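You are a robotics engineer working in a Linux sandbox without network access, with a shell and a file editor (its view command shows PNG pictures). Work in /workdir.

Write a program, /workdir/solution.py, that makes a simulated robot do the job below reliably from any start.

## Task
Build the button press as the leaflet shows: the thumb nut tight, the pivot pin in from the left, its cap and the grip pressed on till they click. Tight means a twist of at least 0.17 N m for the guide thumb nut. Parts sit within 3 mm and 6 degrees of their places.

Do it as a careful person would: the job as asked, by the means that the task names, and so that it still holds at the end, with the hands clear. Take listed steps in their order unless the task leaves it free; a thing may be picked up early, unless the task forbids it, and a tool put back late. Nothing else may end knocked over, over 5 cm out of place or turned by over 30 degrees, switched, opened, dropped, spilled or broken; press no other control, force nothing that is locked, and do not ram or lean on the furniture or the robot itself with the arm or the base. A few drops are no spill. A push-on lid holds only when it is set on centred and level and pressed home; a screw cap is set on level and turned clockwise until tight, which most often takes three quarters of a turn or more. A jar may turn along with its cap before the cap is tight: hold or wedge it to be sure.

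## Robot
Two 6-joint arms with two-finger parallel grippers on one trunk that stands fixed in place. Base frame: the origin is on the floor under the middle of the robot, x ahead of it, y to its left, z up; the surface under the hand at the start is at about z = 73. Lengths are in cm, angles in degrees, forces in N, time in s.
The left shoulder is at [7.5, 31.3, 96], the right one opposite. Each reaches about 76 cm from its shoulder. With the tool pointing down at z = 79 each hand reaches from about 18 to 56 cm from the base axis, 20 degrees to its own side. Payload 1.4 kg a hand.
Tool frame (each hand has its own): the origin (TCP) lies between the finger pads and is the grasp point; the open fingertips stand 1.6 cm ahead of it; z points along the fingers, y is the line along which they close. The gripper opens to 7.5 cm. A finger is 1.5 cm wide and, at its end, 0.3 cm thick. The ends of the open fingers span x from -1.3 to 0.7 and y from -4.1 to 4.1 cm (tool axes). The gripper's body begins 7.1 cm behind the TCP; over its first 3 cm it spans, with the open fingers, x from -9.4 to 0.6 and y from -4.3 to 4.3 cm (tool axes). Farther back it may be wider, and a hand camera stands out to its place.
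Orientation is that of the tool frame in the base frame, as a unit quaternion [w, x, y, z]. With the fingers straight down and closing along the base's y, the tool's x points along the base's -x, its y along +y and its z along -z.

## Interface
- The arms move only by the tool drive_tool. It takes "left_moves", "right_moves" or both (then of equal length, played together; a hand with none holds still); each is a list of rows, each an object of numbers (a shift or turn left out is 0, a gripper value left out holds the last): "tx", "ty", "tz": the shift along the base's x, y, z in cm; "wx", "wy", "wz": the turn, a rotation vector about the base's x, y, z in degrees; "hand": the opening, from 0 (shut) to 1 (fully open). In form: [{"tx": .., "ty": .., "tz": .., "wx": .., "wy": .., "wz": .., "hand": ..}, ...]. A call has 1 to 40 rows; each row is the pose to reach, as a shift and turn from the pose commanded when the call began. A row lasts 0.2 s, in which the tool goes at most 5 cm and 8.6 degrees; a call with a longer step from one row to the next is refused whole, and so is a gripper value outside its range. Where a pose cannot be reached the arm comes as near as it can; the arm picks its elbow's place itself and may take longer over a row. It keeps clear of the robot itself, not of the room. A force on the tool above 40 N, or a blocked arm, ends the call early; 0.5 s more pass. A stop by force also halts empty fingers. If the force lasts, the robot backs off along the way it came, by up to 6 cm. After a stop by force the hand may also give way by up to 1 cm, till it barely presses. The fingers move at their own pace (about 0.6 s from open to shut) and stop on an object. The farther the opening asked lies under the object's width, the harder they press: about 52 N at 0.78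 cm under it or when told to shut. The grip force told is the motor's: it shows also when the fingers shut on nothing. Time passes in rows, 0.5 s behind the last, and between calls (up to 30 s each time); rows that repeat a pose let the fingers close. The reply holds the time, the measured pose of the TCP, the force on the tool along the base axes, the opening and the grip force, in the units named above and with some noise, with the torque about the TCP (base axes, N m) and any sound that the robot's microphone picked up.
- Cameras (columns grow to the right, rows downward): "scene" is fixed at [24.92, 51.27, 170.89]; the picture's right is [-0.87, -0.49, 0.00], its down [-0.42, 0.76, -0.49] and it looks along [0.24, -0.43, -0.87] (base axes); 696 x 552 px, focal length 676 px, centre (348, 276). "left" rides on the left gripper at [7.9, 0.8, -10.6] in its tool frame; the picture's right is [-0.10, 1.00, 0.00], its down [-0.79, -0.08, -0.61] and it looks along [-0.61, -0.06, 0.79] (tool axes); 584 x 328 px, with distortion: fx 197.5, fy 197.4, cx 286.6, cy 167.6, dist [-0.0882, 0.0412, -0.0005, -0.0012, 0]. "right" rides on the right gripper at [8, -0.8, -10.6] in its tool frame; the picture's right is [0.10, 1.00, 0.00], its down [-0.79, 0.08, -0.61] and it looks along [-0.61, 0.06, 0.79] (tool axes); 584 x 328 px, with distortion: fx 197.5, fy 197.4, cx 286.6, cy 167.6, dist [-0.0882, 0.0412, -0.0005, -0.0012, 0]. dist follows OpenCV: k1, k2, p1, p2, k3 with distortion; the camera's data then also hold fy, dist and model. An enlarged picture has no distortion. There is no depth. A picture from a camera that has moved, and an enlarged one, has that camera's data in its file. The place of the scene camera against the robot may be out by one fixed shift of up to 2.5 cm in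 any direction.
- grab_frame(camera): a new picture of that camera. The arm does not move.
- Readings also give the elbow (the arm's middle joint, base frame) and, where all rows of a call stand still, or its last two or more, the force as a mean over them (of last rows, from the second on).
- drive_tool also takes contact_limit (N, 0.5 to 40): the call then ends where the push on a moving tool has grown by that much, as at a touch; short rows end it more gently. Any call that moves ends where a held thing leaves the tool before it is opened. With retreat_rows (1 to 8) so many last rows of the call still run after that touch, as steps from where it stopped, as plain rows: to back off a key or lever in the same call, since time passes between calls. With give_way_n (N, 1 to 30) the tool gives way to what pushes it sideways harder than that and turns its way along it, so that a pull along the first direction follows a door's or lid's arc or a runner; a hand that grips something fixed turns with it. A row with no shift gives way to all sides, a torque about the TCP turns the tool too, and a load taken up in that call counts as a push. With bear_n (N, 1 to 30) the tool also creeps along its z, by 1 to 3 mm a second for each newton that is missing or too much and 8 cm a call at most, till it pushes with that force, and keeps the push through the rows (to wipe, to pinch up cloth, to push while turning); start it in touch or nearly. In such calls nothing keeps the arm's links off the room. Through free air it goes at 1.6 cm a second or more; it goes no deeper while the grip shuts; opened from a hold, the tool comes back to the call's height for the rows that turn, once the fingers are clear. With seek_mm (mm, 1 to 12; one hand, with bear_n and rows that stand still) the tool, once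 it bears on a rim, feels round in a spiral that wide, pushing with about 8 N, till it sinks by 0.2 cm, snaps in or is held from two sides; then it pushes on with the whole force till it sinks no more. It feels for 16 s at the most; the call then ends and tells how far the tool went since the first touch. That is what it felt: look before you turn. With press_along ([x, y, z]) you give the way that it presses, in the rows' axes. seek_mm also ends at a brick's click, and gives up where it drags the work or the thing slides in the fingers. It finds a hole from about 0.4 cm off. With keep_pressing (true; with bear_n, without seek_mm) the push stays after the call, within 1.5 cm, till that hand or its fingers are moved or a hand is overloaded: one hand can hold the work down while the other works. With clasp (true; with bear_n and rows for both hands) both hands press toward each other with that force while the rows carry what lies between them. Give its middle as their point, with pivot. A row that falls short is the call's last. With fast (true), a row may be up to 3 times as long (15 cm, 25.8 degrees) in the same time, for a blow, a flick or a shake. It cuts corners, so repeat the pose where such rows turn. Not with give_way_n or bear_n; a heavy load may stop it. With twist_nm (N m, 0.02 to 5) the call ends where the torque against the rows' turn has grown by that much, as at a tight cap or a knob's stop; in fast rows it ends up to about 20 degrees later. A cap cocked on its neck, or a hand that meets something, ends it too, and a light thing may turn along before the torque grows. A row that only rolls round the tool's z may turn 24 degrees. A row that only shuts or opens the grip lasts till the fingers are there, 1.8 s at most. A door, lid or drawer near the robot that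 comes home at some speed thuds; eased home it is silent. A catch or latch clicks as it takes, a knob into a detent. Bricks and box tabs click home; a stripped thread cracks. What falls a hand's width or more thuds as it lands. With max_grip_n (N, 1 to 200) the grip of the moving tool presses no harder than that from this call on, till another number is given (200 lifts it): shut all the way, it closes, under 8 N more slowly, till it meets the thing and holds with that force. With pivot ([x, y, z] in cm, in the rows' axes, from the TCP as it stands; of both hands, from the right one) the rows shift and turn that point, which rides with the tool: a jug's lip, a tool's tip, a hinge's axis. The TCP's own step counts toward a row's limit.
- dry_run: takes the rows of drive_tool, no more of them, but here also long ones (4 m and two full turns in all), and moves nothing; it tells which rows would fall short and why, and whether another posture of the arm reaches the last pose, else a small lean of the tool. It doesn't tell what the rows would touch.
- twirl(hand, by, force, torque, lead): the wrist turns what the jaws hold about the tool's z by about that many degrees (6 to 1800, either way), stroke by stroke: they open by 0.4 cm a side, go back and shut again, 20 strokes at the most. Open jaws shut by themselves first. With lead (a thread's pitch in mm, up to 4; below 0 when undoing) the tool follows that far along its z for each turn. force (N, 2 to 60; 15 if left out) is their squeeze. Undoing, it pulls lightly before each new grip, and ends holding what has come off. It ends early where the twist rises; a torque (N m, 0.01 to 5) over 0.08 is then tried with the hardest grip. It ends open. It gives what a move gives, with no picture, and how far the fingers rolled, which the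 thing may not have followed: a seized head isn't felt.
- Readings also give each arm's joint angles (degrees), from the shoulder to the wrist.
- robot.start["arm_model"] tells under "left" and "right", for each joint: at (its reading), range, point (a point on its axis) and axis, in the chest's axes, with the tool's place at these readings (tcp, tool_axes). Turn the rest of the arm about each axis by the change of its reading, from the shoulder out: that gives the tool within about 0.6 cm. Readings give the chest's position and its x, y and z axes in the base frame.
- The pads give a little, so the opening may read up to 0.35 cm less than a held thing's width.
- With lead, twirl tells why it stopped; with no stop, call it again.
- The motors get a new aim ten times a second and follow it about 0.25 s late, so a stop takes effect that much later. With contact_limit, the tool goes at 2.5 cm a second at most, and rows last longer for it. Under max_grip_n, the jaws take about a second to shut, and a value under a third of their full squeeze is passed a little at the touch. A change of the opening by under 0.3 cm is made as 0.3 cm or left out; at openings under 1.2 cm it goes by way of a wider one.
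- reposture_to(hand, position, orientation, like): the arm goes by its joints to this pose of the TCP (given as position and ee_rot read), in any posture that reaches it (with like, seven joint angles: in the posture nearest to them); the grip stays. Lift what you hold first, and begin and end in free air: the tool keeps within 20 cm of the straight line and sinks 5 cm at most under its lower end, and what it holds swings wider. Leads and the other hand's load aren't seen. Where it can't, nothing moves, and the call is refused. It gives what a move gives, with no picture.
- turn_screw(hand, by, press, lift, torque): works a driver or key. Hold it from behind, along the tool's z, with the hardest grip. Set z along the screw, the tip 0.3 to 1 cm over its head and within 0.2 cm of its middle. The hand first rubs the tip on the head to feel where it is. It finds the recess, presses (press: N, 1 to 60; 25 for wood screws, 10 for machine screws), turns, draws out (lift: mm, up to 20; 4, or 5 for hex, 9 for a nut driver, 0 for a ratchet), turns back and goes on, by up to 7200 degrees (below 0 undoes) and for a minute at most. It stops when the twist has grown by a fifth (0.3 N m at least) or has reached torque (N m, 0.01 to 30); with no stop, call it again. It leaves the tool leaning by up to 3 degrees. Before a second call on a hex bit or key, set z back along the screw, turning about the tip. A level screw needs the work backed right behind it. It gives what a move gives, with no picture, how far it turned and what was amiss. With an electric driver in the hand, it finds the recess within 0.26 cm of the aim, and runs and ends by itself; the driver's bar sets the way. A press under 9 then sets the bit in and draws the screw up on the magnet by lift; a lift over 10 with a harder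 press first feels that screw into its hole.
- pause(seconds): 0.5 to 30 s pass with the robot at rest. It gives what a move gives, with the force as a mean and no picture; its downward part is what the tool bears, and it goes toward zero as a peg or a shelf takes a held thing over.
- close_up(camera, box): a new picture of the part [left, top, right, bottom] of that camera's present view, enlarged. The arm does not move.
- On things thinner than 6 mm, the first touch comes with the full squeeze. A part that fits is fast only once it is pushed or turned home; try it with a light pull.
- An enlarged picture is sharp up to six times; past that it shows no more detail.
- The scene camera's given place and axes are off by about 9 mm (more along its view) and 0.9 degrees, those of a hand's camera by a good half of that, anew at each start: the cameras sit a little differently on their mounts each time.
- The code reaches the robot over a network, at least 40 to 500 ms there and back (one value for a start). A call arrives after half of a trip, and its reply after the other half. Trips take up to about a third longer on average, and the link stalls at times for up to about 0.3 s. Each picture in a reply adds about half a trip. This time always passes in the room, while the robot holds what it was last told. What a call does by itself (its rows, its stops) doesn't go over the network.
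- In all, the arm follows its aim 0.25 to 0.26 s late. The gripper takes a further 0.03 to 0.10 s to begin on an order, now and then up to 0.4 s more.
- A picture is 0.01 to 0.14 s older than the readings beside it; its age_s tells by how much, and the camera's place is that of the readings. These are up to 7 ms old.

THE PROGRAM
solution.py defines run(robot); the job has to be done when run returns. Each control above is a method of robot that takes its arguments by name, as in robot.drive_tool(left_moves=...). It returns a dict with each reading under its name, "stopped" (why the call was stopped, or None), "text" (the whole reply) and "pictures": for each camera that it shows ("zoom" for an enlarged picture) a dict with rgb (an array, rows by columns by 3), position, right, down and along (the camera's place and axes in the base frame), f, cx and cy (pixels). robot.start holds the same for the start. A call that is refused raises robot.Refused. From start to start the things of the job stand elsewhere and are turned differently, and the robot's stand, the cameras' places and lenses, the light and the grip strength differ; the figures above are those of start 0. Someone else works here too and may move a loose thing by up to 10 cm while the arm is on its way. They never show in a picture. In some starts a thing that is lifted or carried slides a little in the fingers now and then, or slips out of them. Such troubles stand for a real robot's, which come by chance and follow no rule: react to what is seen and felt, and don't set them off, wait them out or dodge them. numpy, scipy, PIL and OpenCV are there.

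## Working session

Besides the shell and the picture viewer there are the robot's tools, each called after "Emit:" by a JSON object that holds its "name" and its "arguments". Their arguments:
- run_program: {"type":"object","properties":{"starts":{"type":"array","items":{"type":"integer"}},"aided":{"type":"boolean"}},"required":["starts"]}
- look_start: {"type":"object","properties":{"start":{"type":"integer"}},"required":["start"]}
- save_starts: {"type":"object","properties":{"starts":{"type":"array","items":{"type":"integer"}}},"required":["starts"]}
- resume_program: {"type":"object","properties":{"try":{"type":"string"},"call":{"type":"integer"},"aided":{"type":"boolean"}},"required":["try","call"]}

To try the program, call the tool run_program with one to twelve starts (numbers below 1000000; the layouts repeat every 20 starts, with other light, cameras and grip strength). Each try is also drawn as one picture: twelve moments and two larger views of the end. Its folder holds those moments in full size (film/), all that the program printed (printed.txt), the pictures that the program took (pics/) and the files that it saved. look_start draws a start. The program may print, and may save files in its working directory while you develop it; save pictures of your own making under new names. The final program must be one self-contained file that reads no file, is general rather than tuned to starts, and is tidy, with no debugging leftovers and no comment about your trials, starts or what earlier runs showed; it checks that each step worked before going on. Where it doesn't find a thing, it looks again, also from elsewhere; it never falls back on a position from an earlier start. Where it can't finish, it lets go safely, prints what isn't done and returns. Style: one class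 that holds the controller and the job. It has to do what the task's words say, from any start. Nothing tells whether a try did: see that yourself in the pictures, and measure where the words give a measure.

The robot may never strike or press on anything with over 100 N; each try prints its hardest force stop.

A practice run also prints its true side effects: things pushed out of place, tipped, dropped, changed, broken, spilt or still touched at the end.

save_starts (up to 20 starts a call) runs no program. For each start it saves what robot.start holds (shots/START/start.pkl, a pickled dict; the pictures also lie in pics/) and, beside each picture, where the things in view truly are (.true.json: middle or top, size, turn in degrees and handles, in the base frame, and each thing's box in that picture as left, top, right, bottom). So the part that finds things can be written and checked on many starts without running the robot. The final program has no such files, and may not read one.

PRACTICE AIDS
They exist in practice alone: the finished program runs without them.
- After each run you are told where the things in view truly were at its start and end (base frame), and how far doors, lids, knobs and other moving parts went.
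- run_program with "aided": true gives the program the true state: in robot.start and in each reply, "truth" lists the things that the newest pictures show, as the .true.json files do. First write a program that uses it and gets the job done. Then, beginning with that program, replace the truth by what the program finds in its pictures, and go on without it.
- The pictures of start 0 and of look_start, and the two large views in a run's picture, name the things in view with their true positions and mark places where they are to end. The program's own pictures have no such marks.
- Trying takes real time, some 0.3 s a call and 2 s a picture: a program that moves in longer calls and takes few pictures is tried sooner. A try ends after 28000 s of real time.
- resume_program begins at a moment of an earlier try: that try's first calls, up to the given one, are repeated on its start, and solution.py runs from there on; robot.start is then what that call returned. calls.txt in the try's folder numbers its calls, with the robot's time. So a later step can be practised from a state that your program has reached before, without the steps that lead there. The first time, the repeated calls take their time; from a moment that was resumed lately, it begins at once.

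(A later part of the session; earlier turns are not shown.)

Emit:
{"name": "run_program", "arguments": {"starts": [196,200,202,203,204,205,206,208,209,213,214,215], "aided": true}}

```text
start 196: the program ran to its end; ended at 1935 s after 1007 calls; force stops 0; side effects: none; picture: runs/062_start196/film.png
truly, at the start (base frame, cm): press frame middle [55.1, -12.9, 85.1], turned -2.0 degrees; lower die middle [51.3, 4.0, 76.4], turned -94.0 degrees; guide bush middle [50.9, 24.2, 74.8], turned 82.0 degrees; return spring middle [36.5, 13.7, 74.2], turned -118.0 degrees; press ram middle [38.2, 28.6, 78.0], turned -142.0 degrees; press lever middle [34.6, -31.0, 74.0], turned -6.0 degrees; pivot pin middle [51.8, 9.5, 77.0], turned -94.0 degrees; edge guide middle [27.6, -13.2, 74.1], turned 139.0 degrees; pivot cap middle [37.8, -13.0, 73.8], turned 56.0 degrees; lever grip middle [30.7, -46.8, 74.4], turned 118.0 degrees; guide thumb nut middle [47.7, -42.8, 73.9], turned 169.0 degrees; die block middle [51.8, 9.5, 74.6], turned -94.0 degrees; leaflet middle [71.0, 21.1, 86.3], turned -86.0 degrees
truly, at the end (base frame, cm): press frame middle [46.0, -12.7, 85.1], turned -87.0 degrees; lower die middle [41.7, -11.2, 78.9], turned 28.0 degrees; guide bush middle [41.7, -11.2, 89.5], turned 55.0 degrees; return spring middle [41.7, -11.2, 92.5], turned 101.0 degrees; press ram middle [41.7, -11.2, 89.7], turned 161.0 degrees; press lever middle [39.7, -11.3, 95.7], turned -87.0 degrees; pivot pin middle [47.2, -10.8, 95.7], turned 3.0 degrees; edge guide middle [41.9, -17.5, 79.8], turned -88.0 degrees; pivot cap middle [47.4, -13.8, 95.7], turned 3.0 degrees; lever grip middle [30.7, -11.8, 95.6], turned -87.0 degrees; guide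 thumb nut middle [42.0, -17.8, 80.2], turned -151.0 degrees
Trying again, as the frame has been moved
Trying again, as the spring slipped out of the right hand
The press is built.

start 200: the program ran to its end; ended at 1966 s after 1024 calls; force stops 0; side effects: none; picture: runs/062_start200/film.png
truly, at the start (base frame, cm): press frame middle [53.7, 4.1, 85.1], turned -170.0 degrees; lower die middle [50.7, 23.6, 76.4], turned -101.0 degrees; guide bush middle [65.9, 26.4, 74.8], turned -135.0 degrees; return spring middle [32.4, 13.0, 74.2], turned -112.0 degrees; press ram middle [35.1, 36.2, 78.0], turned 2.0 degrees; press lever middle [40.7, -22.8, 74.0], turned -1.0 degrees; pivot pin middle [51.8, 29.0, 77.0], turned -101.0 degrees; edge guide middle [58.5, -18.9, 74.1], turned -127.0 degrees; pivot cap middle [46.7, -23.6, 73.8], turned -147.0 degrees; lever grip middle [43.1, -39.2, 74.4], turned 68.0 degrees; guide thumb nut middle [49.5, -29.1, 73.9], turned 0.0 degrees; torn waist middle [39.0, -71.0, 74.7], turned -90.0 degrees; die block middle [51.8, 29.0, 74.6], turned -101.0 degrees; new waist middle [50.0, -71.0, 74.7], turned -90.0 degrees
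truly, at the end (base frame, cm): press frame middle [48.1, -6.2, 85.1], turned -83.0 degrees; lower die middle [43.6, -5.0, 78.9], turned -154.0 degrees; guide bush middle [43.6, -5.0, 89.5], turned -155.0 degrees; return spring middle [43.6, -5.0, 92.5], turned -166.0 degrees; press ram middle [43.5, -5.0, 89.7], turned -72.0 degrees; press lever middle [41.6, -5.2, 95.7], turned -83.0 degrees; pivot pin middle [49.1, -4.2, 95.7], turned -173.0 degrees; edge guide middle [44.4, -11.3, 79.8], turned -84.0 degrees; pivot cap middle [49.5, -7.1, 95.7], turned -173.0 degrees; lever grip middle [32.7, -6.3, 95.6], turned -101.0 degrees; guide thumb nut middle [44.4, -11.6, 80.2], turned 27.0 degrees
The press is built.

start 202: the program ran to its end; ended at 1627 s after 836 calls; force stops 0; side effects: none; picture: runs/062_start202/film.png
truly, at the start (base frame, cm): press frame middle [55.3, -4.8, 85.1], turned -90.0 degrees; lower die middle [60.2, 15.4, 76.4], turned -63.0 degrees; guide bush middle [36.0, 6.5, 74.8], turned -124.0 degrees; return spring middle [46.9, 12.0, 74.2], turned -127.0 degrees; press ram middle [37.9, 29.9, 78.0], turned -144.0 degrees; press lever middle [43.3, -29.5, 74.0], turned 17.0 degrees; pivot pin middle [57.7, 20.2, 77.0], turned -63.0 degrees; edge guide middle [33.1, -31.0, 74.1], turned 118.0 degrees; pivot cap middle [65.2, -19.9, 73.8], turned -95.0 degrees; lever grip middle [56.0, -34.9, 74.4], turned 178.0 degrees; guide thumb nut middle [50.7, -23.4, 73.9], turned -113.0 degrees; torn waist middle [39.0, -76.0, 74.7], turned -90.0 degrees; pink coat button middle [61.2, 58.2, 74.2], turned 146.0 degrees; new waist middle [50.0, -76.0, 74.7], turned -90.0 degrees
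truly, at the end (base frame, cm): press frame middle [46.9, -4.0, 85.1], turned -82.0 degrees; lower die middle [42.4, -2.8, 78.9], turned 71.0 degrees; guide bush middle [42.4, -2.7, 89.5], turned -93.0 degrees; return spring middle [42.4, -2.8, 92.5], turned -116.0 degrees; press ram middle [42.3, -2.7, 89.7], turned 173.0 degrees; press lever middle [40.5, -3.1, 95.7], turned -83.0 degrees; pivot pin middle [47.9, -2.0, 95.7], turned 8.0 degrees; edge guide middle [43.3, -9.0, 79.8], turned -82.0 degrees; pivot cap middle [48.3, -4.9, 95.7], turned -172.0 degrees; lever grip middle [31.5, -4.3, 95.6], turned -83.0 degrees; guide thumb nut middle [43.3, -9.3, 80.2], turned -100.0 degrees
The press is built.

start 203: the program ran to its end; ended at 1696 s after 878 calls; force stops 0; side effects: none; picture: runs/062_start203/film.png
truly, at the start (base frame, cm): press frame middle [49.3, -12.7, 85.1], turned -87.0 degrees; lower die middle [45.3, 7.1, 76.4], turned -87.0 degrees; guide bush middle [34.0, 21.4, 74.8], turned -100.0 degrees; return spring middle [29.9, -4.2, 74.2], turned 41.0 degrees; press ram middle [52.9, 21.7, 78.0], turned 144.0 degrees; press lever middle [34.8, -25.6, 74.0], turned -2.0 degrees; pivot pin middle [45.1, 12.6, 77.0], turned -87.0 degrees; edge guide middle [39.9, -54.3, 74.1], turned -12.0 degrees; pivot cap middle [49.3, -30.1, 73.8], turned 38.0 degrees; lever grip middle [56.9, -38.7, 74.4], turned 19.0 degrees; guide thumb nut middle [32.7, -42.9, 73.9], turned -13.0 degrees; pink coat button middle [56.2, 48.2, 74.2], turned 146.0 degrees; blue coat button middle [56.3, 52.5, 74.2], turned -82.0 degrees; black coat button middle [60.5, 48.1, 74.2], turned 12.0 degrees; teal coat button middle [60.3, 52.4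, 74.2], turned -28.0 degrees; die block middle [45.1, 12.6, 74.6], turned -87.0 degrees
truly, at the end (base frame, cm): press frame middle [49.3, -12.7, 85.1], turned -87.0 degrees; lower die middle [45.0, -11.2, 78.9], turned 27.0 degrees; guide bush middle [44.9, -11.2, 89.5], turned -152.0 degrees; return spring middle [44.9, -11.1, 92.5], turned -4.0 degrees; press ram middle [44.9, -11.1, 89.7], turned 107.0 degrees; press lever middle [43.0, -11.4, 95.7], turned -87.0 degrees; pivot pin middle [50.5, -10.8, 95.7], turned 3.0 degrees; edge guide middle [45.2, -17.5, 79.8], turned -87.0 degrees; pivot cap middle [50.7, -13.8, 95.7], turned 3.0 degrees; lever grip middle [34.0, -11.8, 95.6], turned -93.0 degrees; guide thumb nut middle [45.3, -17.8, 80.2], turned 35.0 degrees
The press is built.

start 204: the program ran to its end; ended at 1744 s after 1095 calls; force stops 0; side effects: none; picture: runs/062_start204/film.png
truly, at the start (base frame, cm): press frame middle [52.7, -7.7, 85.1], turned 168.0 degrees; lower die middle [55.6, 12.5, 76.4], turned -73.0 degrees; guide bush middle [37.9, 23.2, 74.8], turned -123.0 degrees; return spring middle [35.0, 4.1, 74.2], turned -68.0 degrees; press ram middle [67.5, 24.3, 78.0], turned -103.0 degrees; press lever middle [36.9, -27.3, 74.0], turned 2.0 degrees; pivot pin middle [53.9, 17.8, 77.0], turned -73.0 degrees; edge guide middle [72.0, -46.7, 74.1], turned 36.0 degrees; pivot cap middle [54.9, -26.8, 73.8], turned 25.0 degrees; lever grip middle [58.3, -35.4, 74.4], turned -27.0 degrees; guide thumb nut middle [45.7, -26.8, 73.9], turned -115.0 degrees
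truly, at the end (base frame, cm): press frame middle [45.8, -9.2, 85.1], turned -90.0 degrees; lower die middle [41.6, -7.5, 78.9], turned 63.0 degrees; guide bush middle [41.5, -7.5, 89.5], turned -132.0 degrees; return spring middle [41.5, -7.6, 92.5], turned -105.0 degrees; press ram middle [41.5, -7.6, 89.7], turned -138.0 degrees; press lever middle [39.6, -7.6, 95.7], turned -89.0 degrees; pivot pin middle [47.1, -7.4, 95.7], turned 0.0 degrees; edge guide middle [41.6, -13.8, 79.8], turned -90.0 degrees; pivot cap middle [47.1, -10.3, 95.7], turned 0.0 degrees; lever grip middle [30.6, -7.7, 95.6], turned -90.0 degrees; guide thumb nut middle [41.6, -14.1, 80.2], turned -98.0 degrees
The press is built.

start 205: the program ran to its end; ended at 1575 s after 943 calls; force stops 0; side effects: none; picture: runs/062_start205/film.png
truly, at the start (base frame, cm): press frame middle [63.6, -10.0, 85.1], turned -15.0 degrees; lower die middle [61.2, 9.7, 76.4], turned -84.0 degrees; guide bush middle [33.8, 4.1, 74.8], turned -1.0 degrees; return spring middle [36.3, 32.0, 74.2], turned 33.0 degrees; press ram middle [46.9, 33.1, 78.0], turned -10.0 degrees; press lever middle [42.7, -19.4, 74.0], turned -5.0 degrees; pivot pin middle [60.6, 15.1, 77.0], turned -84.0 degrees; edge guide middle [52.9, -29.7, 74.1], turned -59.0 degrees; pivot cap middle [35.1, -29.2, 73.8], turned 150.0 degrees; lever grip middle [38.6, -41.7, 74.4], turned -132.0 degrees; guide thumb nut middle [43.2, -34.5, 73.9], turned -172.0 degrees; pink coat button middle [61.2, 58.2, 74.2], turned 146.0 degrees
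truly, at the end (base frame, cm): press frame middle [45.4, -12.6, 85.1], turned -91.0 degrees; lower die middle [41.2, -10.7, 78.9], turned -110.0 degrees; guide bush middle [41.1, -10.7, 89.5], turned -49.0 degrees; return spring middle [41.1, -10.6, 92.5], turned -9.0 degrees; press ram middle [41.1, -10.7, 89.7], turned -56.0 degrees; press lever middle [39.0, -10.7, 95.7], turned -91.0 degrees; edge guide middle [41.0, -17.0, 79.8], turned -92.0 degrees; pivot cap middle [46.5, -13.7, 95.7], turned -1.0 degrees; lever grip middle [30.0, -10.5, 95.6], turned 90.0 degrees; guide thumb nut middle [41.0, -17.3, 80.2], turned 119.0 degrees
The press is built.

start 206: the program ran to its end; ended at 1574 s after 984 calls; force stops 0; side effects: none; picture: runs/062_start206/film.png
truly, at the start (base frame, cm): press frame middle [59.2, -26.2, 85.1], turned -12.0 degrees; lower die middle [55.7, 4.3, 76.4], turned -79.0 degrees; guide bush middle [41.4, 5.5, 74.8], turned 66.0 degrees; return spring middle [28.6, -5.5, 74.2], turned 37.0 degrees; press ram middle [46.2, 13.4, 78.0], turned 60.0 degrees; press lever middle [35.6, -31.1, 74.0], turned 3.0 degrees; pivot pin middle [54.7, 9.7, 77.0], turned -79.0 degrees; edge guide middle [66.3, -48.2, 74.1], turned -58.0 degrees; pivot cap middle [41.0, -17.9, 73.8], turned -30.0 degrees; lever grip middle [37.1, -48.1, 74.4], turned -71.0 degrees; guide thumb nut middle [52.3, -43.8, 73.9], turned 140.0 degrees; pink coat button middle [56.2, 43.2, 74.2], turned 146.0 degrees; blue coat button middle [56.3, 47.5, 74.2], turned -82.0 degrees; black coat button middle [60.5, 43.1, 74.2], turned 12.0 degrees; teal coat button middle [60.3, 47.4, 74.2], turned -28.0 degrees; shallow button tray middle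 [60.5, 47.5, 73.8], turned -90.0 degrees
truly, at the end (base frame, cm): press frame middle [46.8, -13.5, 85.1], turned -87.0 degrees; lower die middle [42.5, -12.0, 78.9], turned -85.0 degrees; guide bush middle [42.4, -12.0, 89.5], turned 18.0 degrees; return spring middle [42.3, -11.9, 92.5], turned -11.0 degrees; press ram middle [42.4, -12.0, 89.7], turned 33.0 degrees; press lever middle [40.5, -12.0, 95.7], turned -87.0 degrees; pivot pin middle [48.0, -11.6, 95.7], turned 3.0 degrees; edge guide middle [42.9, -18.3, 79.8], turned -88.0 degrees; pivot cap middle [48.2, -14.6, 95.7], turned -177.0 degrees; lever grip middle [31.5, -12.5, 95.6], turned -88.0 degrees; guide thumb nut middle [42.8, -18.6, 80.2], turned 178.0 degrees
The press is built.

start 208: the program ran to its end; ended at 736 s after 330 calls; force stops 0; side effects: none; picture: runs/062_start208/film.png
truly, at the start (base frame, cm): press frame middle [53.9, 0.5, 85.1], turned -90.0 degrees; lower die middle [53.8, 25.8, 76.4], turned -57.0 degrees; guide bush middle [68.0, 18.2, 74.8], turned 65.0 degrees; return spring middle [33.0, 36.1, 74.2], turned -37.0 degrees; press ram middle [43.0, 35.0, 78.0], turned 120.0 degrees; press lever middle [34.7, -15.4, 74.0], turned 28.0 degrees; pivot pin middle [50.9, 30.4, 77.0], turned -57.0 degrees; edge guide middle [55.4, -22.5, 74.1], turned -77.0 degrees; pivot cap middle [61.3, -16.2, 73.8], turned 31.0 degrees; lever grip middle [42.0, -30.2, 74.4], turned 123.0 degrees; guide thumb nut middle [45.2, -18.1, 73.9], turned -73.0 degrees; die block middle [50.9, 30.4, 74.6], turned -57.0 degrees
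truly, at the end (base frame, cm): press frame middle [53.9, 0.5, 85.1], turned -90.0 degrees; lower die middle [53.8, 25.8, 76.4], turned -57.0 degrees; guide bush middle [68.0, 18.2, 74.8], turned 65.0 degrees; return spring middle [33.0, 36.1, 74.2], turned -37.0 degrees; press ram middle [43.0, 35.0, 78.0], turned 120.0 degrees; press lever middle [40.9, -26.9, 73.8], turned -66.0 degrees; pivot pin middle [50.9, 30.4, 77.0], turned -57.0 degrees; edge guide middle [43.5, -58.5, 74.1], turned 45.0 degrees; pivot cap middle [61.3, -16.2, 73.8], turned 31.0 degrees; lever grip middle [33.1, -41.7, 74.4], turned 19.0 degrees; guide thumb nut middle [46.8, -43.5, 73.9], turned -32.0 degrees
Trying again, as the lever slipped out of the right hand
Trying again, as there was no way to take the lever
Trying again, as there was no way to take the lever
Trying again, as there was no way to take the lever
Trying again, as there was no way to take the lever
Trying again, as there was no way to take the lever
Trying again, as there was no way to take the lever
CRASH ution.py", line 2637, in bring_home
    self.recover(trouble)
    ~~~~~~~~~~~~^^^^^^^^^
  File "solution.py", line 3179, in recover
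    if s.troubles>PATIENCE: raise RuntimeError('too many troubles')
                            ^^^^^^^^^^^^^^^^^^^^^^^^^^^^^^^^^^^^^^^
RuntimeError: too many troubles

start 209: the program ran to its end; ended at 1902 s after 1082 calls; force stops 0; side effects: none; picture: runs/062_start209/film.png
truly, at the start (base frame, cm): press frame middle [62.0, -15.2, 85.1], turned -19.0 degrees; lower die middle [51.5, 6.7, 76.4], turned -73.0 degrees; guide bush middle [36.7, 31.6, 74.8], turned -108.0 degrees; return spring middle [37.0, 15.2, 74.2], turned -69.0 degrees; press ram middle [32.7, 25.1, 78.0], turned -40.0 degrees; press lever middle [37.0, -31.6, 74.0], turned -13.0 degrees; pivot pin middle [49.8, 12.0, 77.0], turned -73.0 degrees; edge guide middle [61.1, -42.3, 74.1], turned -95.0 degrees; pivot cap middle [44.8, -9.8, 73.8], turned 96.0 degrees; lever grip middle [53.1, -51.1, 74.4], turned 3.0 degrees; guide thumb nut middle [56.3, -33.6, 73.9], turned 155.0 degrees; die block middle [49.8, 12.0, 74.6], turned -73.0 degrees; torn waist middle [39.0, -81.0, 74.7], turned -90.0 degrees
truly, at the end (base frame, cm): press frame middle [46.6, -11.6, 85.1], turned -88.0 degrees; lower die middle [42.3, -10.1, 78.9], turned -175.0 degrees; guide bush middle [42.2, -10.1, 89.5], turned -103.0 degrees; return spring middle [42.0, -10.1, 92.5], turned -120.0 degrees; press ram middle [42.1, -10.1, 89.7], turned -72.0 degrees; press lever middle [40.3, -10.1, 95.7], turned -87.0 degrees; pivot pin middle [47.8, -9.6, 95.7], turned 2.0 degrees; edge guide middle [42.6, -16.4, 79.8], turned -88.0 degrees; pivot cap middle [47.9, -12.6, 95.7], turned -178.0 degrees; lever grip middle [31.3, -10.5, 95.6], turned 101.0 degrees; guide thumb nut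 middle [42.5, -16.7, 80.2], turned -180.0 degrees
Trying again, as the die slipped out of the right hand
The press is built.

start 213: the program ran to its end; ended at 1827 s after 1057 calls; force stops 0; side effects: none; picture: runs/062_start213/film.png
truly, at the start (base frame, cm): press frame middle [66.9, -31.0, 85.1], turned -81.0 degrees; lower die middle [51.6, 8.4, 76.4], turned -67.0 degrees; guide bush middle [36.2, 33.5, 74.8], turned -135.0 degrees; return spring middle [37.9, 28.0, 74.2], turned -30.0 degrees; press ram middle [44.1, 28.5, 78.0], turned 171.0 degrees; press lever middle [38.0, -26.7, 74.0], turned -1.0 degrees; pivot pin middle [49.5, 13.5, 77.0], turned -67.0 degrees; edge guide middle [38.3, -5.3, 74.1], turned -66.0 degrees; pivot cap middle [43.6, -33.0, 73.8], turned 122.0 degrees; lever grip middle [44.2, -42.3, 74.4], turned 168.0 degrees; guide thumb nut middle [29.7, -38.6, 73.9], turned 57.0 degrees; pink coat button middle [56.2, 53.2, 74.2], turned 146.0 degrees; blue coat button middle [56.3, 57.5, 74.2], turned -82.0 degrees; black coat button middle [60.5, 53.1, 74.2], turned 12.0 degrees; die block middle [49.5, 13.5, 74.6], turned -67.0 degrees; teal coat button middle [60.3, 57.4, 74.2], turned -28.0 degrees
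truly, at the end (base frame, cm): press frame middle [47.9, -10.5, 85.1], turned -89.0 degrees; lower die middle [43.7, -8.8, 78.9], turned 56.0 degrees; guide bush middle [43.6, -8.8, 89.5], turned -171.0 degrees; return spring middle [43.7, -8.7, 92.5], turned -73.0 degrees; press ram middle [43.6, -8.8, 89.7], turned 122.0 degrees; press lever middle [41.7, -9.0, 95.7], turned -88.0 degrees; pivot pin middle [49.2, -8.6, 95.7], turned 1.0 degrees; edge guide middle [43.7, -15.1, 79.8], turned -89.0 degrees; pivot cap middle [49.3, -11.6, 95.7], turned 1.0 degrees; lever grip middle [32.7, -9.2, 95.6], turned -89.0 degrees; guide thumb nut middle [43.7, -15.4, 80.2], turned 92.0 degrees
The press is built.

start 214: the program ran to its end; ended at 1700 s after 936 calls; force stops 0; side effects: none; picture: runs/062_start214/film.png
truly, at the start (base frame, cm): press frame middle [39.9, -15.8, 85.1], turned 90.0 degrees; lower die middle [56.9, 1.6, 76.4], turned -69.0 degrees; guide bush middle [30.8, 3.9, 74.8], turned 50.0 degrees; return spring middle [58.7, -20.1, 74.2], turned -87.0 degrees; press ram middle [46.0, 15.4, 78.0], turned 76.0 degrees; press lever middle [32.2, -38.7, 74.0], turned -23.0 degrees; pivot pin middle [54.9, 6.8, 77.0], turned -69.0 degrees; edge guide middle [42.8, -52.5, 74.1], turned 37.0 degrees; pivot cap middle [44.7, -32.0, 73.8], turned 20.0 degrees; lever grip middle [58.6, -60.3, 74.4], turned 104.0 degrees; guide thumb nut middle [61.8, -33.5, 73.9], turned 48.0 degrees; die block middle [54.9, 6.8, 74.6], turned -69.0 degrees
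truly, at the end (base frame, cm): press frame middle [45.1, -15.4, 85.1], turned -86.0 degrees; lower die middle [40.7, -14.0, 78.9], turned -77.0 degrees; guide bush middle [40.7, -14.0, 89.5], turned 16.0 degrees; return spring middle [40.6, -14.0, 92.5], turned -87.0 degrees; press ram middle [40.6, -14.0, 89.7], turned 53.0 degrees; press lever middle [38.7, -14.1, 95.7], turned -86.0 degrees; pivot pin middle [46.2, -13.4, 95.7], turned 4.0 degrees; edge guide middle [41.1, -20.2, 79.8], turned -86.0 degrees; pivot cap middle [46.5, -16.3, 95.7], turned -176.0 degrees; lever grip middle [29.7, -14.7, 95.6], turned 94.0 degrees; guide thumb nut middle [41.2, -20.5, 80.2], turned 105.0 degrees
The press is built.

start 215: the program ran to its end; ended at 1912 s after 1135 calls; force stops 0; side effects: none; picture: runs/062_start215/film.png
truly, at the start (base frame, cm): press frame middle [52.6, -16.3, 85.1], turned -79.0 degrees; lower die middle [45.0, 1.7, 76.4], turned -114.0 degrees; guide bush middle [45.9, 20.4, 74.8], turned -98.0 degrees; return spring middle [60.1, 26.6, 74.2], turned 177.0 degrees; press ram middle [58.4, 13.9, 78.0], turned -147.0 degrees; press lever middle [34.6, -44.0, 74.0], turned 17.0 degrees; pivot pin middle [47.3, 6.7, 77.0], turned -114.0 degrees; edge guide middle [44.2, -37.2, 74.1], turned 140.0 degrees; pivot cap middle [66.5, -33.7, 73.8], turned 165.0 degrees; lever grip middle [58.5, -42.4, 74.4], turned 90.0 degrees; guide thumb nut middle [53.4, -33.8, 73.9], turned 26.0 degrees; pink coat button middle [61.2, 43.2, 74.2], turned 146.0 degrees; blue coat button middle [61.3, 47.5, 74.2], turned -82.0 degrees; black coat button middle [65.5, 43.1, 74.2], turned 12.0 degrees; teal coat button middle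 [65.3, 47.4, 74.2], turned -28.0 degrees; shallow button tray middle [65.5, 47.5, 73.8], turned -90.0 degrees
truly, at the end (base frame, cm): press frame middle [48.0, -14.8, 85.1], turned -85.0 degrees; lower die middle [43.6, -13.5, 78.9], turned 11.0 degrees; guide bush middle [43.5, -13.4, 89.5], turned -125.0 degrees; return spring middle [43.5, -13.3, 92.5], turned 123.0 degrees; press ram middle [43.5, -13.3, 89.7], turned -177.0 degrees; press lever middle [41.6, -13.7, 95.7], turned -84.0 degrees; pivot pin middle [49.1, -12.8, 95.7], turned 5.0 degrees; edge guide middle [44.1, -19.7, 79.8], turned -85.0 degrees; pivot cap middle [49.4, -15.8, 95.7], turned -175.0 degrees; lever grip middle [32.6, -14.6, 95.6], turned -88.0 degrees; guide thumb nut middle [44.2, -20.0, 80.2], turned 56.0 degrees
Trying again, as the pin sticks
The press is built.
```

```bash
cd /workdir; grep -v "^   v\|settle in" runs/062_start208/log.txt | cut -c1-220 | head -60; ls runs/062_start208/cp; sed -n 1,330p src/f_parts.py
```

```text
[#4 t=10 real=43 cpu=8] find_frame [] None
[#31 t=91 real=124 cpu=19] take_bearings [] None
[#74 t=91 real=490 cpu=96] survey 42 pics; sought ['die', 'guide', 'nut', 'bush', 'spring', 'ram', 'lever', 'pin', 'cap', 'grip', 'block'] errors {} frame [ 54.49   1.38 -89.17] ([53.9, 0.5], -90.0, 0)
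[#75 t=91 real=493 cpu=97] CHECKPOINT ready call 75
[#87 t=91 real=517 cpu=101] survey 12 pics; sought [] errors {} frame [ 54.49   1.38 -89.18] ([53.9, 0.5], -90.0, 0)
[#87 t=91 real=519 cpu=102] plan lever right 0 w 1.6 skew 0 cost 0.1 (array([ 54.71, -36.36]), array([0., 0., 1.]))
[#96 t=227 real=531 cpu=103] take right lever True gap 1.58 [ 23.  31. 119.  30.   0. -84.]
   ! #97 drive_tool stopped in row 17 (right hand): the held thing left the tool; the commanded pose is now the measured one ['stopped in row 17 (right hand): the held thing left the tool; the commanded pose is now the m
[#98 t=239 real=565 cpu=108] forget ['lever'] None
[#98 t=239 real=565 cpu=108] CHECKPOINT fail_travel_98 call 98
[#98 t=239 real=565 cpu=108] set_down TROUBLE the lever slipped out of the right hand
[#98 t=239 real=565 cpu=108] recover [Lost('the lever slipped out of the right hand')] None
[#106 t=244 real=583 cpu=111] forget ['grip'] None
[#136 t=298 real=684 cpu=137] inspect_loose ['lever'] None
[#141 t=310 real=698 cpu=139] inspect_loose ['grip'] None
[#141 t=310 real=698 cpu=139] survey 39 pics; sought ['lever'] errors {} frame [ 54.49   1.38 -89.18] ([53.9, 0.5], -90.0, 0)
[#141 t=310 real=698 cpu=139] plan nut right 0 w 2.53 skew 0 cost 0.0 (array([ 48., -43.]), array([0., 0., 1.]))
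[#151 t=325 real=708 cpu=140] take right nut True gap 2.33 [16. 57. 72. 52. -0. -6.]
[#157 t=343 real=728 cpu=142] set_down ['right'] None
[#168 t=348 real=746 cpu=146] survey 10 pics; sought [] errors {} frame [ 54.49   1.38 -89.18] ([53.9, 0.5], -90.0, 0)
[#168 t=348 real=746 cpu=146] plan guide right 0 w 4.4 skew 0 cost 0.6 (array([ 45.24, -57.75]), array([0., 0., 1.]))
[#181 t=380 real=758 cpu=147] take right guide True gap 4.38 [18. 68. 50. 63.  0. 86.]
[#189 t=417 real=798 cpu=152] set_down ['right'] None
[#199 t=423 real=816 cpu=155] survey 9 pics; sought [] errors {'guide': 1.5} frame [ 54.5    1.38 -89.18] ([53.9, 0.5], -90.0, 0)
   shoving left 30 -5.1 [[43.1, -21.0, 73.4], [45.7, -19.5, 73.4]]
   shoving left 45 -5.4 [[43.4, -21.4, 73.4], [47.6, -17.2, 73.4]]
   shoving left 60 -5.4 [[43.8, -21.7, 73.4], [46.0, -17.8, 73.4]]
   shoving left 165 -4.3 [[46.7, -20.5, 73.4], [38.0, -18.2, 73.4]]
   shoving left 180 -4.0 [[46.8, -20.0, 73.4], [37.8, -20.0, 73.4]]
   shoving left -165 -3.9 [[46.7, -19.5, 73.4], [38.0, -21.8, 73.4]]
   shoving left -150 -4.4 [[46.5, -19.0, 73.4], [38.7, -23.5, 73.4]]
   shoving left -135 -4.7 [[46.2, -18.6, 73.4], [44.1, -20.7, 73.4]]
   shoving right 165 3.1 [[46.7, -20.5, 73.4], [42.4, -19.4, 73.4]]
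   shoving right 180 4.4 [[46.8, -20.0, 73.4], [42.3, -20.0, 73.4]]
   shoving right -165 4.4 [[46.7, -19.5, 73.4], [42.4, -20.7, 73.4]]
   shoving right -150 4.4 [[46.5, -19.0, 73.4], [42.6, -21.3, 73.4]]
   shoving right -135 4.4 [[46.2, -18.6, 73.4], [43.0, -21.8, 73.4]]
   shoving right -120 4.5 [[45.8, -18.3, 73.4], [42.8, -23.5, 73.4]]
   shoving right -105 4.4 [[45.3, -18.1, 73.4], [42.6, -28.2, 73.4]]
[#205 t=453 real=839 cpu=160] forget ['lever'] None
[#205 t=453 real=839 cpu=160] shove ['lever'] None
[#205 t=453 real=839 cpu=160] CHECKPOINT fail_plan_205 call 205
[#205 t=453 real=839 cpu=160] recover [Trouble('there was no way to take the lever')] None
[#220 t=481 real=874 cpu=172] inspect_loose ['lever'] None
[#220 t=481 real=874 cpu=172] survey 13 pics; sought ['lever'] errors {'guide': 1.5} frame [ 54.5    1.37 -89.18] ([53.9, 0.5], -90.0, 0)
   shoving left 30 -5.8 [[42.3, -22.6, 73.4], [44.9, -21.1, 73.4]]
   shoving left 45 -5.6 [[42.7, -23.0, 73.4], [48.0, -17.7, 73.4]]
   shoving left 60 -5.5 [[43.1, -23.3, 73.4], [46.1, -18.2, 73.4]]
   shoving left 180 -5.0 [[46.1, -21.6, 73.4], [38.6, -21.6, 73.4]]
   shoving left -165 -4.9 [[46.0, -21.1, 73.4], [38.8, -23.0, 73.4]]
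   shoving left -150 -4.8 [[45.8, -20.6, 73.4], [39.3, -24.4, 73.4]]
   shoving left -135 -5.1 [[45.5, -20.2, 73.4], [43.4, -22.3, 73.4]]
   shoving right 165 3.6 [[46.0, -22.1, 73.4], [43.1, -21.4, 73.4]]
   shoving right 180 4.5 [[46.1, -21.6, 73.4], [43.1, -21.6, 73.4]]
   shoving right -165 4.5 [[46.0, -21.1, 73.4], [43.1, -21.9, 73.4]]
   shoving right -150 4.5 [[45.8, -20.6, 73.4], [43.2, -22.1, 73.4]]
   shoving right -135 4.3 [[45.5, -20.2, 73.4], [43.4, -22.3, 73.4]]
   shoving right -120 4.5 [[45.1, -19.9, 73.4], [42.8, -23.8, 73.4]]
   shoving right -105 4.5 [[44.6, -19.7, 73.4], [42.6, -26.9, 73.4]]
[#227 t=502 real=893 cpu=177] forget ['lever'] None
fail_plan_205.pkl
fail_plan_227.pkl
fail_plan_247.pkl
fail_plan_272.pkl
fail_plan_291.pkl
fail_plan_310.pkl
fail_plan_330.pkl
fail_travel_98.pkl
ready.pkl
    # ------------------------------------------------------------ planning grasps

    def costs(self, hand, name, T, grasps, seating, slack=0., skew=0):
        """For each grasp: the cost of taking the part at T or of leaving it there; infinite where it can't be done."""
        part, width = PARTS[name], width_of(name, grasps.reshape(-1, 4, 4)[0])
        if seating:
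            rises = [T @ shift(0, 0, RELEASE.get(name, 0.)), T @ shift(0, 0, part.depth + .5)]
        else:
            rises = shift(np.outer([0, LIFT.get(name, 1.5)], Z)) @ askew(name, T, skew)
        tools = np.array([rises[0] @ grasps, rises[1] @ grasps, rises[0] @ grasps @ shift(0, 0, -2 if seating else -4)])
        q, spare = self.reach(hand, tools)
        spare = spare.min(0) + 3 * slack
        cost = 2 * np.clip(1 - spare / 16, 0, 1) ** 2 + np.abs(q[0, ..., 4]) / 300
        cost = np.where(spare > (3 if seating else 5), cost, np.inf)
        if not seating and not slack:
            roll = np.abs(tools[0, ..., 2, 1])
            cost += np.where(roll < .17, 20 * np.maximum(roll - .09, 0), np.inf)
        boxes, wide = self.obstacles(hand, [name, 'arm']), width + 1 if seating else opening(width, skew)
        for stage, gap in enumerate((wide, width, wide)):
            left = np.isfinite(cost)
            if left.any():
                share = self.room(hand, q[stage][left], gap, boxes)[0]
                cost[left] += np.where(share > -slack, 1.5 * (1 - np.minimum(share, 1)) ** 2, np.inf)
        left = np.isfinite(cost)
        mark = apply(rises[1], .3 * Z) if seating else apply(T, middle_of(name))
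        eyes = (tools[1 if seating else 2][left] @ self.mount(hand))[:, :3, 3]
        crossing = SIDE[hand] * (T[1, 3] - apply(tools[0][left], -WRIST_TO_TOOL)[:, 1])
        cost[left] += hidden(eyes, mark, moved(self.frame(), FRAME_SHAPE)['solids']) + seating * np.clip(crossing / 20, 0, 1)
        return cost + self.dislike(hand, tools[0])

    def dislike(self, hand, tools):
        """How much tool poses are like those in which this hand has failed at the present step."""
        return sum(np.clip(3 * (tools[..., :3, :3] * T[:3, :3]).sum((-1, -2)) - 7.5, 0, 1)
                   * (np.linalg.norm(tools[..., :3, 3] - T[:3, 3], axis=-1) < 8) for T in self.failed[hand])

    def options(self, hand, name, T, grasps, seating=False, skew=0):
        """The least cost of each kind of these grasps at T, and the grasp that has it."""
        cost = self.costs(hand, name, T, grasps, seating, skew=skew)
        best = np.arange(len(grasps)), cost.argmin(1)
        return cost[best], grasps[best]

    @staticmethod
    def liking(name):
        """What each kind of grasp costs by itself; the grip must not hide the rod from the hand's own camera."""
        tilts = np.repeat(TILTS, len(GRASPS[name]) // len(TILTS))
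        if name == 'grip':
            return np.clip((48 - np.abs(tilts - 37)) / 5, 0, 6)
        return np.abs(tilts - TILT.get(name, 25)) / 60

    def seating_costs(self, hand, name):
        return self.options(hand, name, self.frame() @ PARTS[name].seat, GRASPS[name], True)[0] + self.liking(name)

    def spots(self, name, rests, keep_off=()):
        """Free places on the table where a part may be set down in these ways, as its poses, and the room around them."""
        grid = np.array([(x, y, self.level()) for x in range(33, 62, 3) for y in range(-58, 41, 3)], float)
        boxes = self.obstacles('left', [name, 'arm'])[1:] + list(keep_off)
        rests = [pose(turn(2, heading(self.frame()[:3, 0]) + a)) @ rest for rest in rests
                 for a in ([0] if is_round(name, rest) else REST_TURNS.get(name, range(0, 360, 45)))]
        places = np.array([shift(grid) @ rest for rest in rests]).reshape(-1, 4, 4)
        points = apply(places, corners_of(PARTS[name].boxes))
        free = np.minimum(distance(points, boxes).min(1), 1 + points[..., 0].min(1) - TABLE_FRONT)
        return places[free > 3.5], free[free > 3.5]

    def plan(self, name, detour=DETOUR, keep_off=None):
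        """The first leg of the best way to a part's seat; with keep_off, only to a handy place outside those boxes."""
        hands = SEATED_BY.get(name, SIDE)
        seats = {hand: self.seating_costs(hand, name) if keep_off is None else self.liking(name) for hand in hands}
        if not np.isfinite(list(seats.values())).any():
            raise Trouble(f'no hand gets to the place of the {name}')
        takes = [(hand, GRASPS[name], 0, *self.options(hand, name, self.loose[name], GRASPS[name])) for hand in SIDE]
        legs = [Leg((cost + seats[hand]).min(), hand, grasps[(cost + seats[hand]).argmin()], 0, None)
                for hand, _, _, cost, grasps in takes if hand in hands and keep_off is None]
        best = min(legs, key=lambda leg: leg.cost, default=NO_LEG)
        ways = SAFE_RESTS[name][:1 if PARTS[name].spins else None]
        for rests in (ways[:1], ways):
            best = self.best_leg(name, best, detour, takes, seats, self.spots(name, rests, keep_off or ()), 10)
            if np.isfinite(best.cost):
                return best
        axes = GRASPS[name][:, 0, :3, 2]
        seats = {hand: np.minimum(seat, 3 + (seat + angle(axes[:, None], axes) / 25).min(1)) for hand, seat in seats.items()}
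        best = self.best_leg(name, best, 0, self.makeshifts(name), seats, self.spots(name, ways, keep_off or ()), None)
        if np.isfinite(best.cost):
            return best
        self.shove(name)
        raise Trouble(f'there was no way to take the {name}')

    def makeshifts(self, name):
        """The best ways to take a loose part when it may also be held crosswise, or turn between the fingers."""
        takes = []
        for hand, table, skew in product(SIDE, [GRASPS[name], *makeshift_tables(name)], range(-45, 46, 15)):
            width = width_of(name, table[0, 0])
            if abs(skew) < 55 - 7 * width:
                cost, grasps = self.options(hand, name, self.loose[name], table, skew=skew)
                takes.append((hand, table, skew, cost + abs(skew) * (1 + width) / 40, grasps))
        return sorted((take for take in takes if np.isfinite(take[3]).any()), key=lambda take: take[3].min())[:4]

    def best_leg(self, name, best, detour, takes, seats, spots, count):
        """The best leg so far, or a better one to one of the spots, from which the part can be taken on to its seat.

        A take is a hand, a table of grasps, a skew and its options; count is how many kinds of grasp are weighed."""
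        takes = [take for take in takes if np.isfinite(take[3]).any()]
        ends = [(hand, GRASPS[name], seat) for hand, seat in seats.items() if np.isfinite(seat).any()]
        starts = [(hand, table, cost) for hand, table, _, cost, _ in takes]
        if not starts or not ends:
            return best
        least = detour + sum(min(cost.min() for *_, cost in choices) for choices in (starts, ends))
        if best.cost < least + .7:
            return best
        places, free = (values[::1 + len(values) // 1500 // 2 * 2] for values in spots)
        ranks = sum(np.min([self.reach_hints(places, *choice, count) for choice in choices], 0) for choices in (starts, ends))
        ranks += nearest(places[:, :3, 3], [self.loose[name][:3, 3]]) / 60 - free / 9 + self.random.random(len(free))
        for tried, place in enumerate(places[np.argsort(ranks)][:40]):
            if best.cost < least + .7 + .1 * tried:
                break
            onward = min(self.best_grasp(name, place, *end, count)[0] for end in ends)
            for hand, table, skew, take, grasps in takes if np.isfinite(onward) else ():
                cost, kind, grasp = self.best_grasp(name, place, hand, table, take, count)
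                if detour + cost + onward < best.cost:
                    best = Leg(detour + cost + onward, hand, grasps[kind], skew, place @ grasp @ inverse(grasps[kind]))
        return best

    def best_grasp(self, name, place, hand, table, other_end, count):
        """The best grasp at a place on the table, given what each kind of grasp costs at the leg's other end."""
        kinds = np.argsort(other_end)[:np.isfinite(other_end).sum()][:count]
        cost, grasps = self.options(hand, name, place, table[kinds])
        best = (cost + other_end[kinds]).argmin()
        return cost[best] + other_end[kinds[best]], kinds[best], grasps[best]

    def reach_hints(self, places, hand, table, other_end, count):
        """A quick guess, by reach alone, of the cost of the best grasp at each place."""
        hints = np.full(len(places), 99.)
        for kind in np.argsort(other_end)[:np.isfinite(other_end).sum()][:count]:
            grasps = table[kind, ::2]
            closing, pointing = (places[:, 2, :3] @ grasps[:, :3, axis].T for axis in (1, 2))
            i, j = np.nonzero((np.abs(closing) < .2) & (pointing < -.62))
            spare = self.reach(hand, places[i] @ grasps[j])[1]
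            np.minimum.at(hints, i, other_end[kind] + np.clip(2 - spare / 10, 0, 9) ** 2)
        return hints

    # ------------------------------------------------------------ taking a part

    def see_loose(self, name, T, view, reach, rises=(0,)):
        """A loose part's pose as a view shows it within reach of T, or None."""
        middle, upright, view = middle_of(name), is_round(name, T), self.covered(view, name)
        swings, trust = (0,) if upright or reach < 1 else (0, -8, 8), level_trust(T, 1, .01 if upright else 8)
        guesses = [shift(0, 0, rise) @ swung(T, middle, a) for a in swings for rise in rises]
        match = search(PARTS[name].shape, guesses, view, reach, trust, middle, True, tries=3 + len(guesses))
        return match.pose if match.score > .7 or self.worth(name, match, view) > .33 else None

    def see_held(self, hand, camera=None):
        """Corrects the estimates from a view of the held part; tells whether it is seen, or None if it is out of sight."""
        name, camera = self.held[hand][0], camera or hand
        part, T = PARTS[name], self.load(hand)
        ends = apply(T, [(0, 0, 0), np.array(part.hold) + Z])
        view = self.covered(self.look(camera, ends.mean(0), 1.8 + np.linalg.norm(ends[1] - ends[0]) / 2), name)
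        shown = len(outline(part.shape, T, view))
        if shown < 35:
            return None
        pinch, closing, best = apply(T, np.array(part.hold) + .7 * Z), self.tool(hand)[:3, 1], None
        for turns, cm, degrees, enough in (([0], .2, 2.5, .3), ([0, -7, 7, -15, 15, -25, 25], .5, 4, .4)):
            trust = np.linalg.inv(self.slip(hand, cm, degrees) + np.diag([.1, .1, .1, .3, .3, .3]) ** 2)
            guesses = pose(rotation(np.outer(turns, closing)), pinch) @ shift(-pinch) @ T
            match = search(part.shape, guesses, view, 2.5 * cm, trust, part.hold, tries=3 + len(turns))
            doubt = .08 + .005 * np.linalg.norm(between(T, match.pose)[3:])
            if match.count > .6 * shown and match.score > max(enough, best.score + doubt if best else 0):
                best = match
            if match.score > .42:
                break
        for _ in range(2 if best else 0):
            if self.learn_part(view, best, lambda state: self.load(hand, state), name):
                return True
            if best.score < .42 or camera != hand and shown < .55 * len(outline(part.shape, T, dict(view, cover=NOTHING))):
                break
            self.unsettle_load(hand, .5, 10)
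        return False

    def clear_of(self, hand, q):
        """Parks the other arm if it is near that posture of this one."""
        if self.room(hand, q, FULL_GAP, self.arm_boxes(OTHER[hand]))[1] < 6:
            self.park(OTHER[hand])

    def take(self, hand, name, grasp, skew=0):
        """Takes a loose part; returns False if it is not where it was thought to be."""
        place, width = self.loose[name], width_of(name, grasp)
        gap = opening(width, skew)
        q = self.reach(hand, askew(name, place, skew) @ grasp @ shift(0, 0, -4))[0]
        self.clear_of(hand, q)
        self.travel(hand, q, gap)
        for back, reach, rises in ((1.8, 2., (0, -.5, .5)), (0, .6, (0,))):
            view = self.look(hand, apply(place, middle_of(name)), 1.5 + back / 2 + size_of(name) / 2)
            seen = self.see_loose(name, place, view, reach, rises)
            if seen is None and back and self.shows(view, name):
                self.doubt(name)
                return False
            place = place if seen is None else seen
            self.loose[name] = levelled(self.loose[name], place)
            T = askew(name, place, skew) @ grasp
            if self.reach(hand, T)[1] < -3:
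                return False
            self.slide(hand, T @ shift(0, 0, -back), 1.)
            self.settle(hand, T @ shift(0, 0, -back), (0, 0, 1), within=.25 if back else .12)
        self.set_gap(hand, 0, max_grip_n=SQUEEZE.get(name, 200))
        if not -.45 < self.gap[hand] - width < .25 + abs(skew) / 15:
            self.set_gap(hand, gap)
            self.slide(hand, self.tool(hand) @ shift(0, 0, -3), .8)
            self.forget(name)
            return False
        del self.loose[name]
        self.note_load(hand, name, askew(name, place, skew * (self.gap[hand] < width + .25)))
        self.slide(hand, shift(0, 0, LIFT.get(name, 1.5) + .5) @ self.tool(hand), .6, free=False)
        self.check_load(hand)
        self.see_held(hand)
        return True

    def fitting(self, hand, T, seating):
        """The pose T, turned about the part's axis so that it suits the present grasp; None if no turn does."""
        name = self.held[hand][0]
        spins = pose(turn(2, np.arange(-180, 180, 5.) if PARTS[name].spins is None else [0]))
        cost = self.costs(hand, name, T, spins @ inverse(self.in_hand(hand)), seating, .7)
        return T @ spins[cost.argmin()] if np.isfinite(cost.min()) else None

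    def carry(self, hand, T):
        """Takes the held part to a pose in free air."""
        q = self.reach(hand, T @ inverse(self.in_hand(hand)))[0]
        self.clear_of(hand, q)
        self.travel(hand, q)
        self.check_load(hand)
        self.unsettle_load(hand, .06, .7)

    def let_go(self, hand):
        """Takes the load off the arm and opens the fingers; returns where the part is left."""
        self.check_load(hand)
        T = self.load(hand)
        del self.held[hand]
        self.follow(hand, self.joints(hand)[None], free=False)
        self.set_gap(hand, self.gap[hand] + 1.35)
        return T

    def set_down(self, hand, place=None, keep_off=()):
        """Sets the held part down at a place on the table, or else at the nearest free one."""
        name = self.held[hand][0]
        places = self.spots(name, SAFE_RESTS[name], keep_off)[0]
        near = self.place_of(name) if place is None else place
        safest = np.abs(places[:, 2, 2] - SAFE_RESTS[name][0][2, 2]) < .1
        places = places[np.argsort(np.linalg.norm(places[:, :3, 3] - near[:3, 3], axis=1) - 25 * safest)][:300]
        fits = (self.fitting(hand, T, False) for T in ([] if place is None else [place]) + list(places))
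        place = next((T for T in fits if T is not None), None)
        if place is None:
            return self.lay_down(hand)
        self.put_on_table(hand, place)

    def put_on_table(self, hand, place):
        name = self.held[hand][0]
        self.carry(hand, shift(0, 0, 1.5) @ place)
        self.see_held(hand)
        tools = shift(np.outer([1.1, .7, .4, .1, -.1, -.3, -.3, -.3], Z)) @ place @ inverse(self.in_hand(hand))
        self.push(hand, tools, (0, 0, 0), np.outer([0, 0, 0, .5, 1, 1.5, 2, 2], -Z))
        self.loose[name] = levelled(place, self.let_go(hand))
        self.faint.discard(name)
        self.slide(hand, self.tool(hand) @ shift(0, 0, -3), .8)

    def leaning_places(self, hand, name, grasp):
        """Where a hand can lean a part on the table so that it settles as nearly as may be the way it was laid out.

        Returns the degrees that will still be missing, and the place."""
        leans = np.array(list(product(range(-60, 61, 15), range(-40, 51, 10))))
        turns = turn(0, leans[:, 0]) @ tool_axes(0, leans[:, 1]) @ grasp[:3, :3].T
        ups = settled(name, turns[:, 2])
        missing = angle(np.abs(ups) if name == 'lever' else ups, SAFE_RESTS[name][0][2, :3])
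        width = width_of(name, grasp)
        points = np.r_[corners_of(PARTS[name].boxes), apply(grasp, hand_balls(hand, width)[:8, :3])]
        for i in np.argsort(missing + angle(turns[:, 2], ups) / 2 + np.linalg.norm(leans, axis=1) / 4)[:25]:
            rest = pose(turns[i], -(points @ turns[i, 2]).min() * Z)
            places, free = self.spots(name, pose(turn(2, [0, 180])) @ rest)
            q, spare = self.reach(hand, places @ grasp)
            away = nearest(places[:, :3, 3], [HANDY * [1, SIDE[hand], 1]])
            worth = np.minimum(spare, 15) + 2 * free - away / 2 - 99 * (spare < 4)
            for j in np.argsort(-worth)[:min(20, (spare > 4).sum())]:
                if self.room(hand, q[j], width, self.obstacles(hand, [name, 'arm']))[0] > -1:
                    return missing[i], places[j]
        return np.inf, None

    def lay_down(self, hand):
        """Lets the held part settle on a free place from an attitude in which it will not stay."""
        name = self.held[hand][0]
        place = self.leaning_places(hand, name, inverse(self.in_hand(hand)))[1]
        if place is None:
            raise Trouble(f'there is no place to set the {name} down')
        self.put_on_table(hand, place)
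        self.forget(name)

    def tumble(self, name):
        """Takes a flat part that lies the wrong way up, and leans it over so far that it settles a better way."""
        legs = []
        for hand, _, skew, cost, grasps in self.makeshifts(name):
            kinds = np.flatnonzero(cost < cost.min() + 2)
            for kind in {cost.argmin(), *(kinds[(self.loose[name] @ grasps[kinds])[:, 2, 0].argsort()[[0, -1]]])}:
                missing, place = self.leaning_places(hand, name, grasps[kind])
                legs.append(Leg(cost[kind] + missing / 20, hand, grasps[kind], skew, place))
        best = min(legs, key=lambda leg: leg.cost, default=NO_LEG)
        if not np.isfinite(best.cost):
            self.shove(name)
            raise Trouble(f'there was no way to turn the {name} over')
        if self.take(best.hand, name, best.grasp, best.skew):
            self.lay_down(best.hand)

    def shoving(self, hand, name, way):
        """The worth of pushing a loose part that way, the hand, and its poses: over the start, at it and at the end."""
        part, T, boxes = PARTS[name], self.loose[name], self.obstacles(hand, [name, 'arm'])
        path = apply(T, part.hold + .7 * Z) + np.arange(0, 13, 1.5)[:, None] * way
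        free = np.minimum(distance(path, boxes[1:]), path[:, 0] - TABLE_FRONT)
        tips = np.r_[path[:1] + 3 * Z, path] - way * (part.width / 2 + 1.2)
        if T[2, 2] < -.9 and part.height > 5:  # it stands on its head, and is tipped over
            tips[:, 2] += part.height - 2
        turns = tool_axes(*np.meshgrid(np.arange(0, 360, 30), [0, 20, 40], [-20, 0, 20])).reshape(-1, 3, 3)
        tools = pose(turns, tips[:, None]) @ shift(-FINGERTIP)
        q, spare = self.reach(hand, tools)
        share = np.minimum(self.room(hand, q, 0, boxes)[0], (spare - 5) / 4)
        share[1] = np.minimum(share[1], self.room(hand, q[1], 0, boxes_at(T, part.boxes))[0])
        share[1:][free < min(free[0], part.width / 2) / 3] = -1
        share = np.minimum.accumulate(np.minimum(share, 1))[1:]
        ease = np.minimum(free, 6) / 2 - np.abs(np.linalg.norm((path - arm_base(hand))[:, :2], axis=1) - 36) / 3
        worth = np.where((share > -.5) & (ease > ease[0] - .3)[:, None], ease[:, None] + 1.5 * share, -np.inf)[2:]
        length, best = np.unravel_index(worth.argmax(), worth.shape)
        return worth.max(), hand, tools[[0, 1, 3 + length], best]

    def shove(self, name):
        """Pushes a part that can't be taken where it lies toward free room, with the fingers shut."""
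        plans = (self.shoving(hand, name, way) for hand in SIDE for way in turn(2, np.arange(0, 360, 15))[..., 0])
        worth, hand, tools = max(plans, key=lambda plan: plan[0])
```

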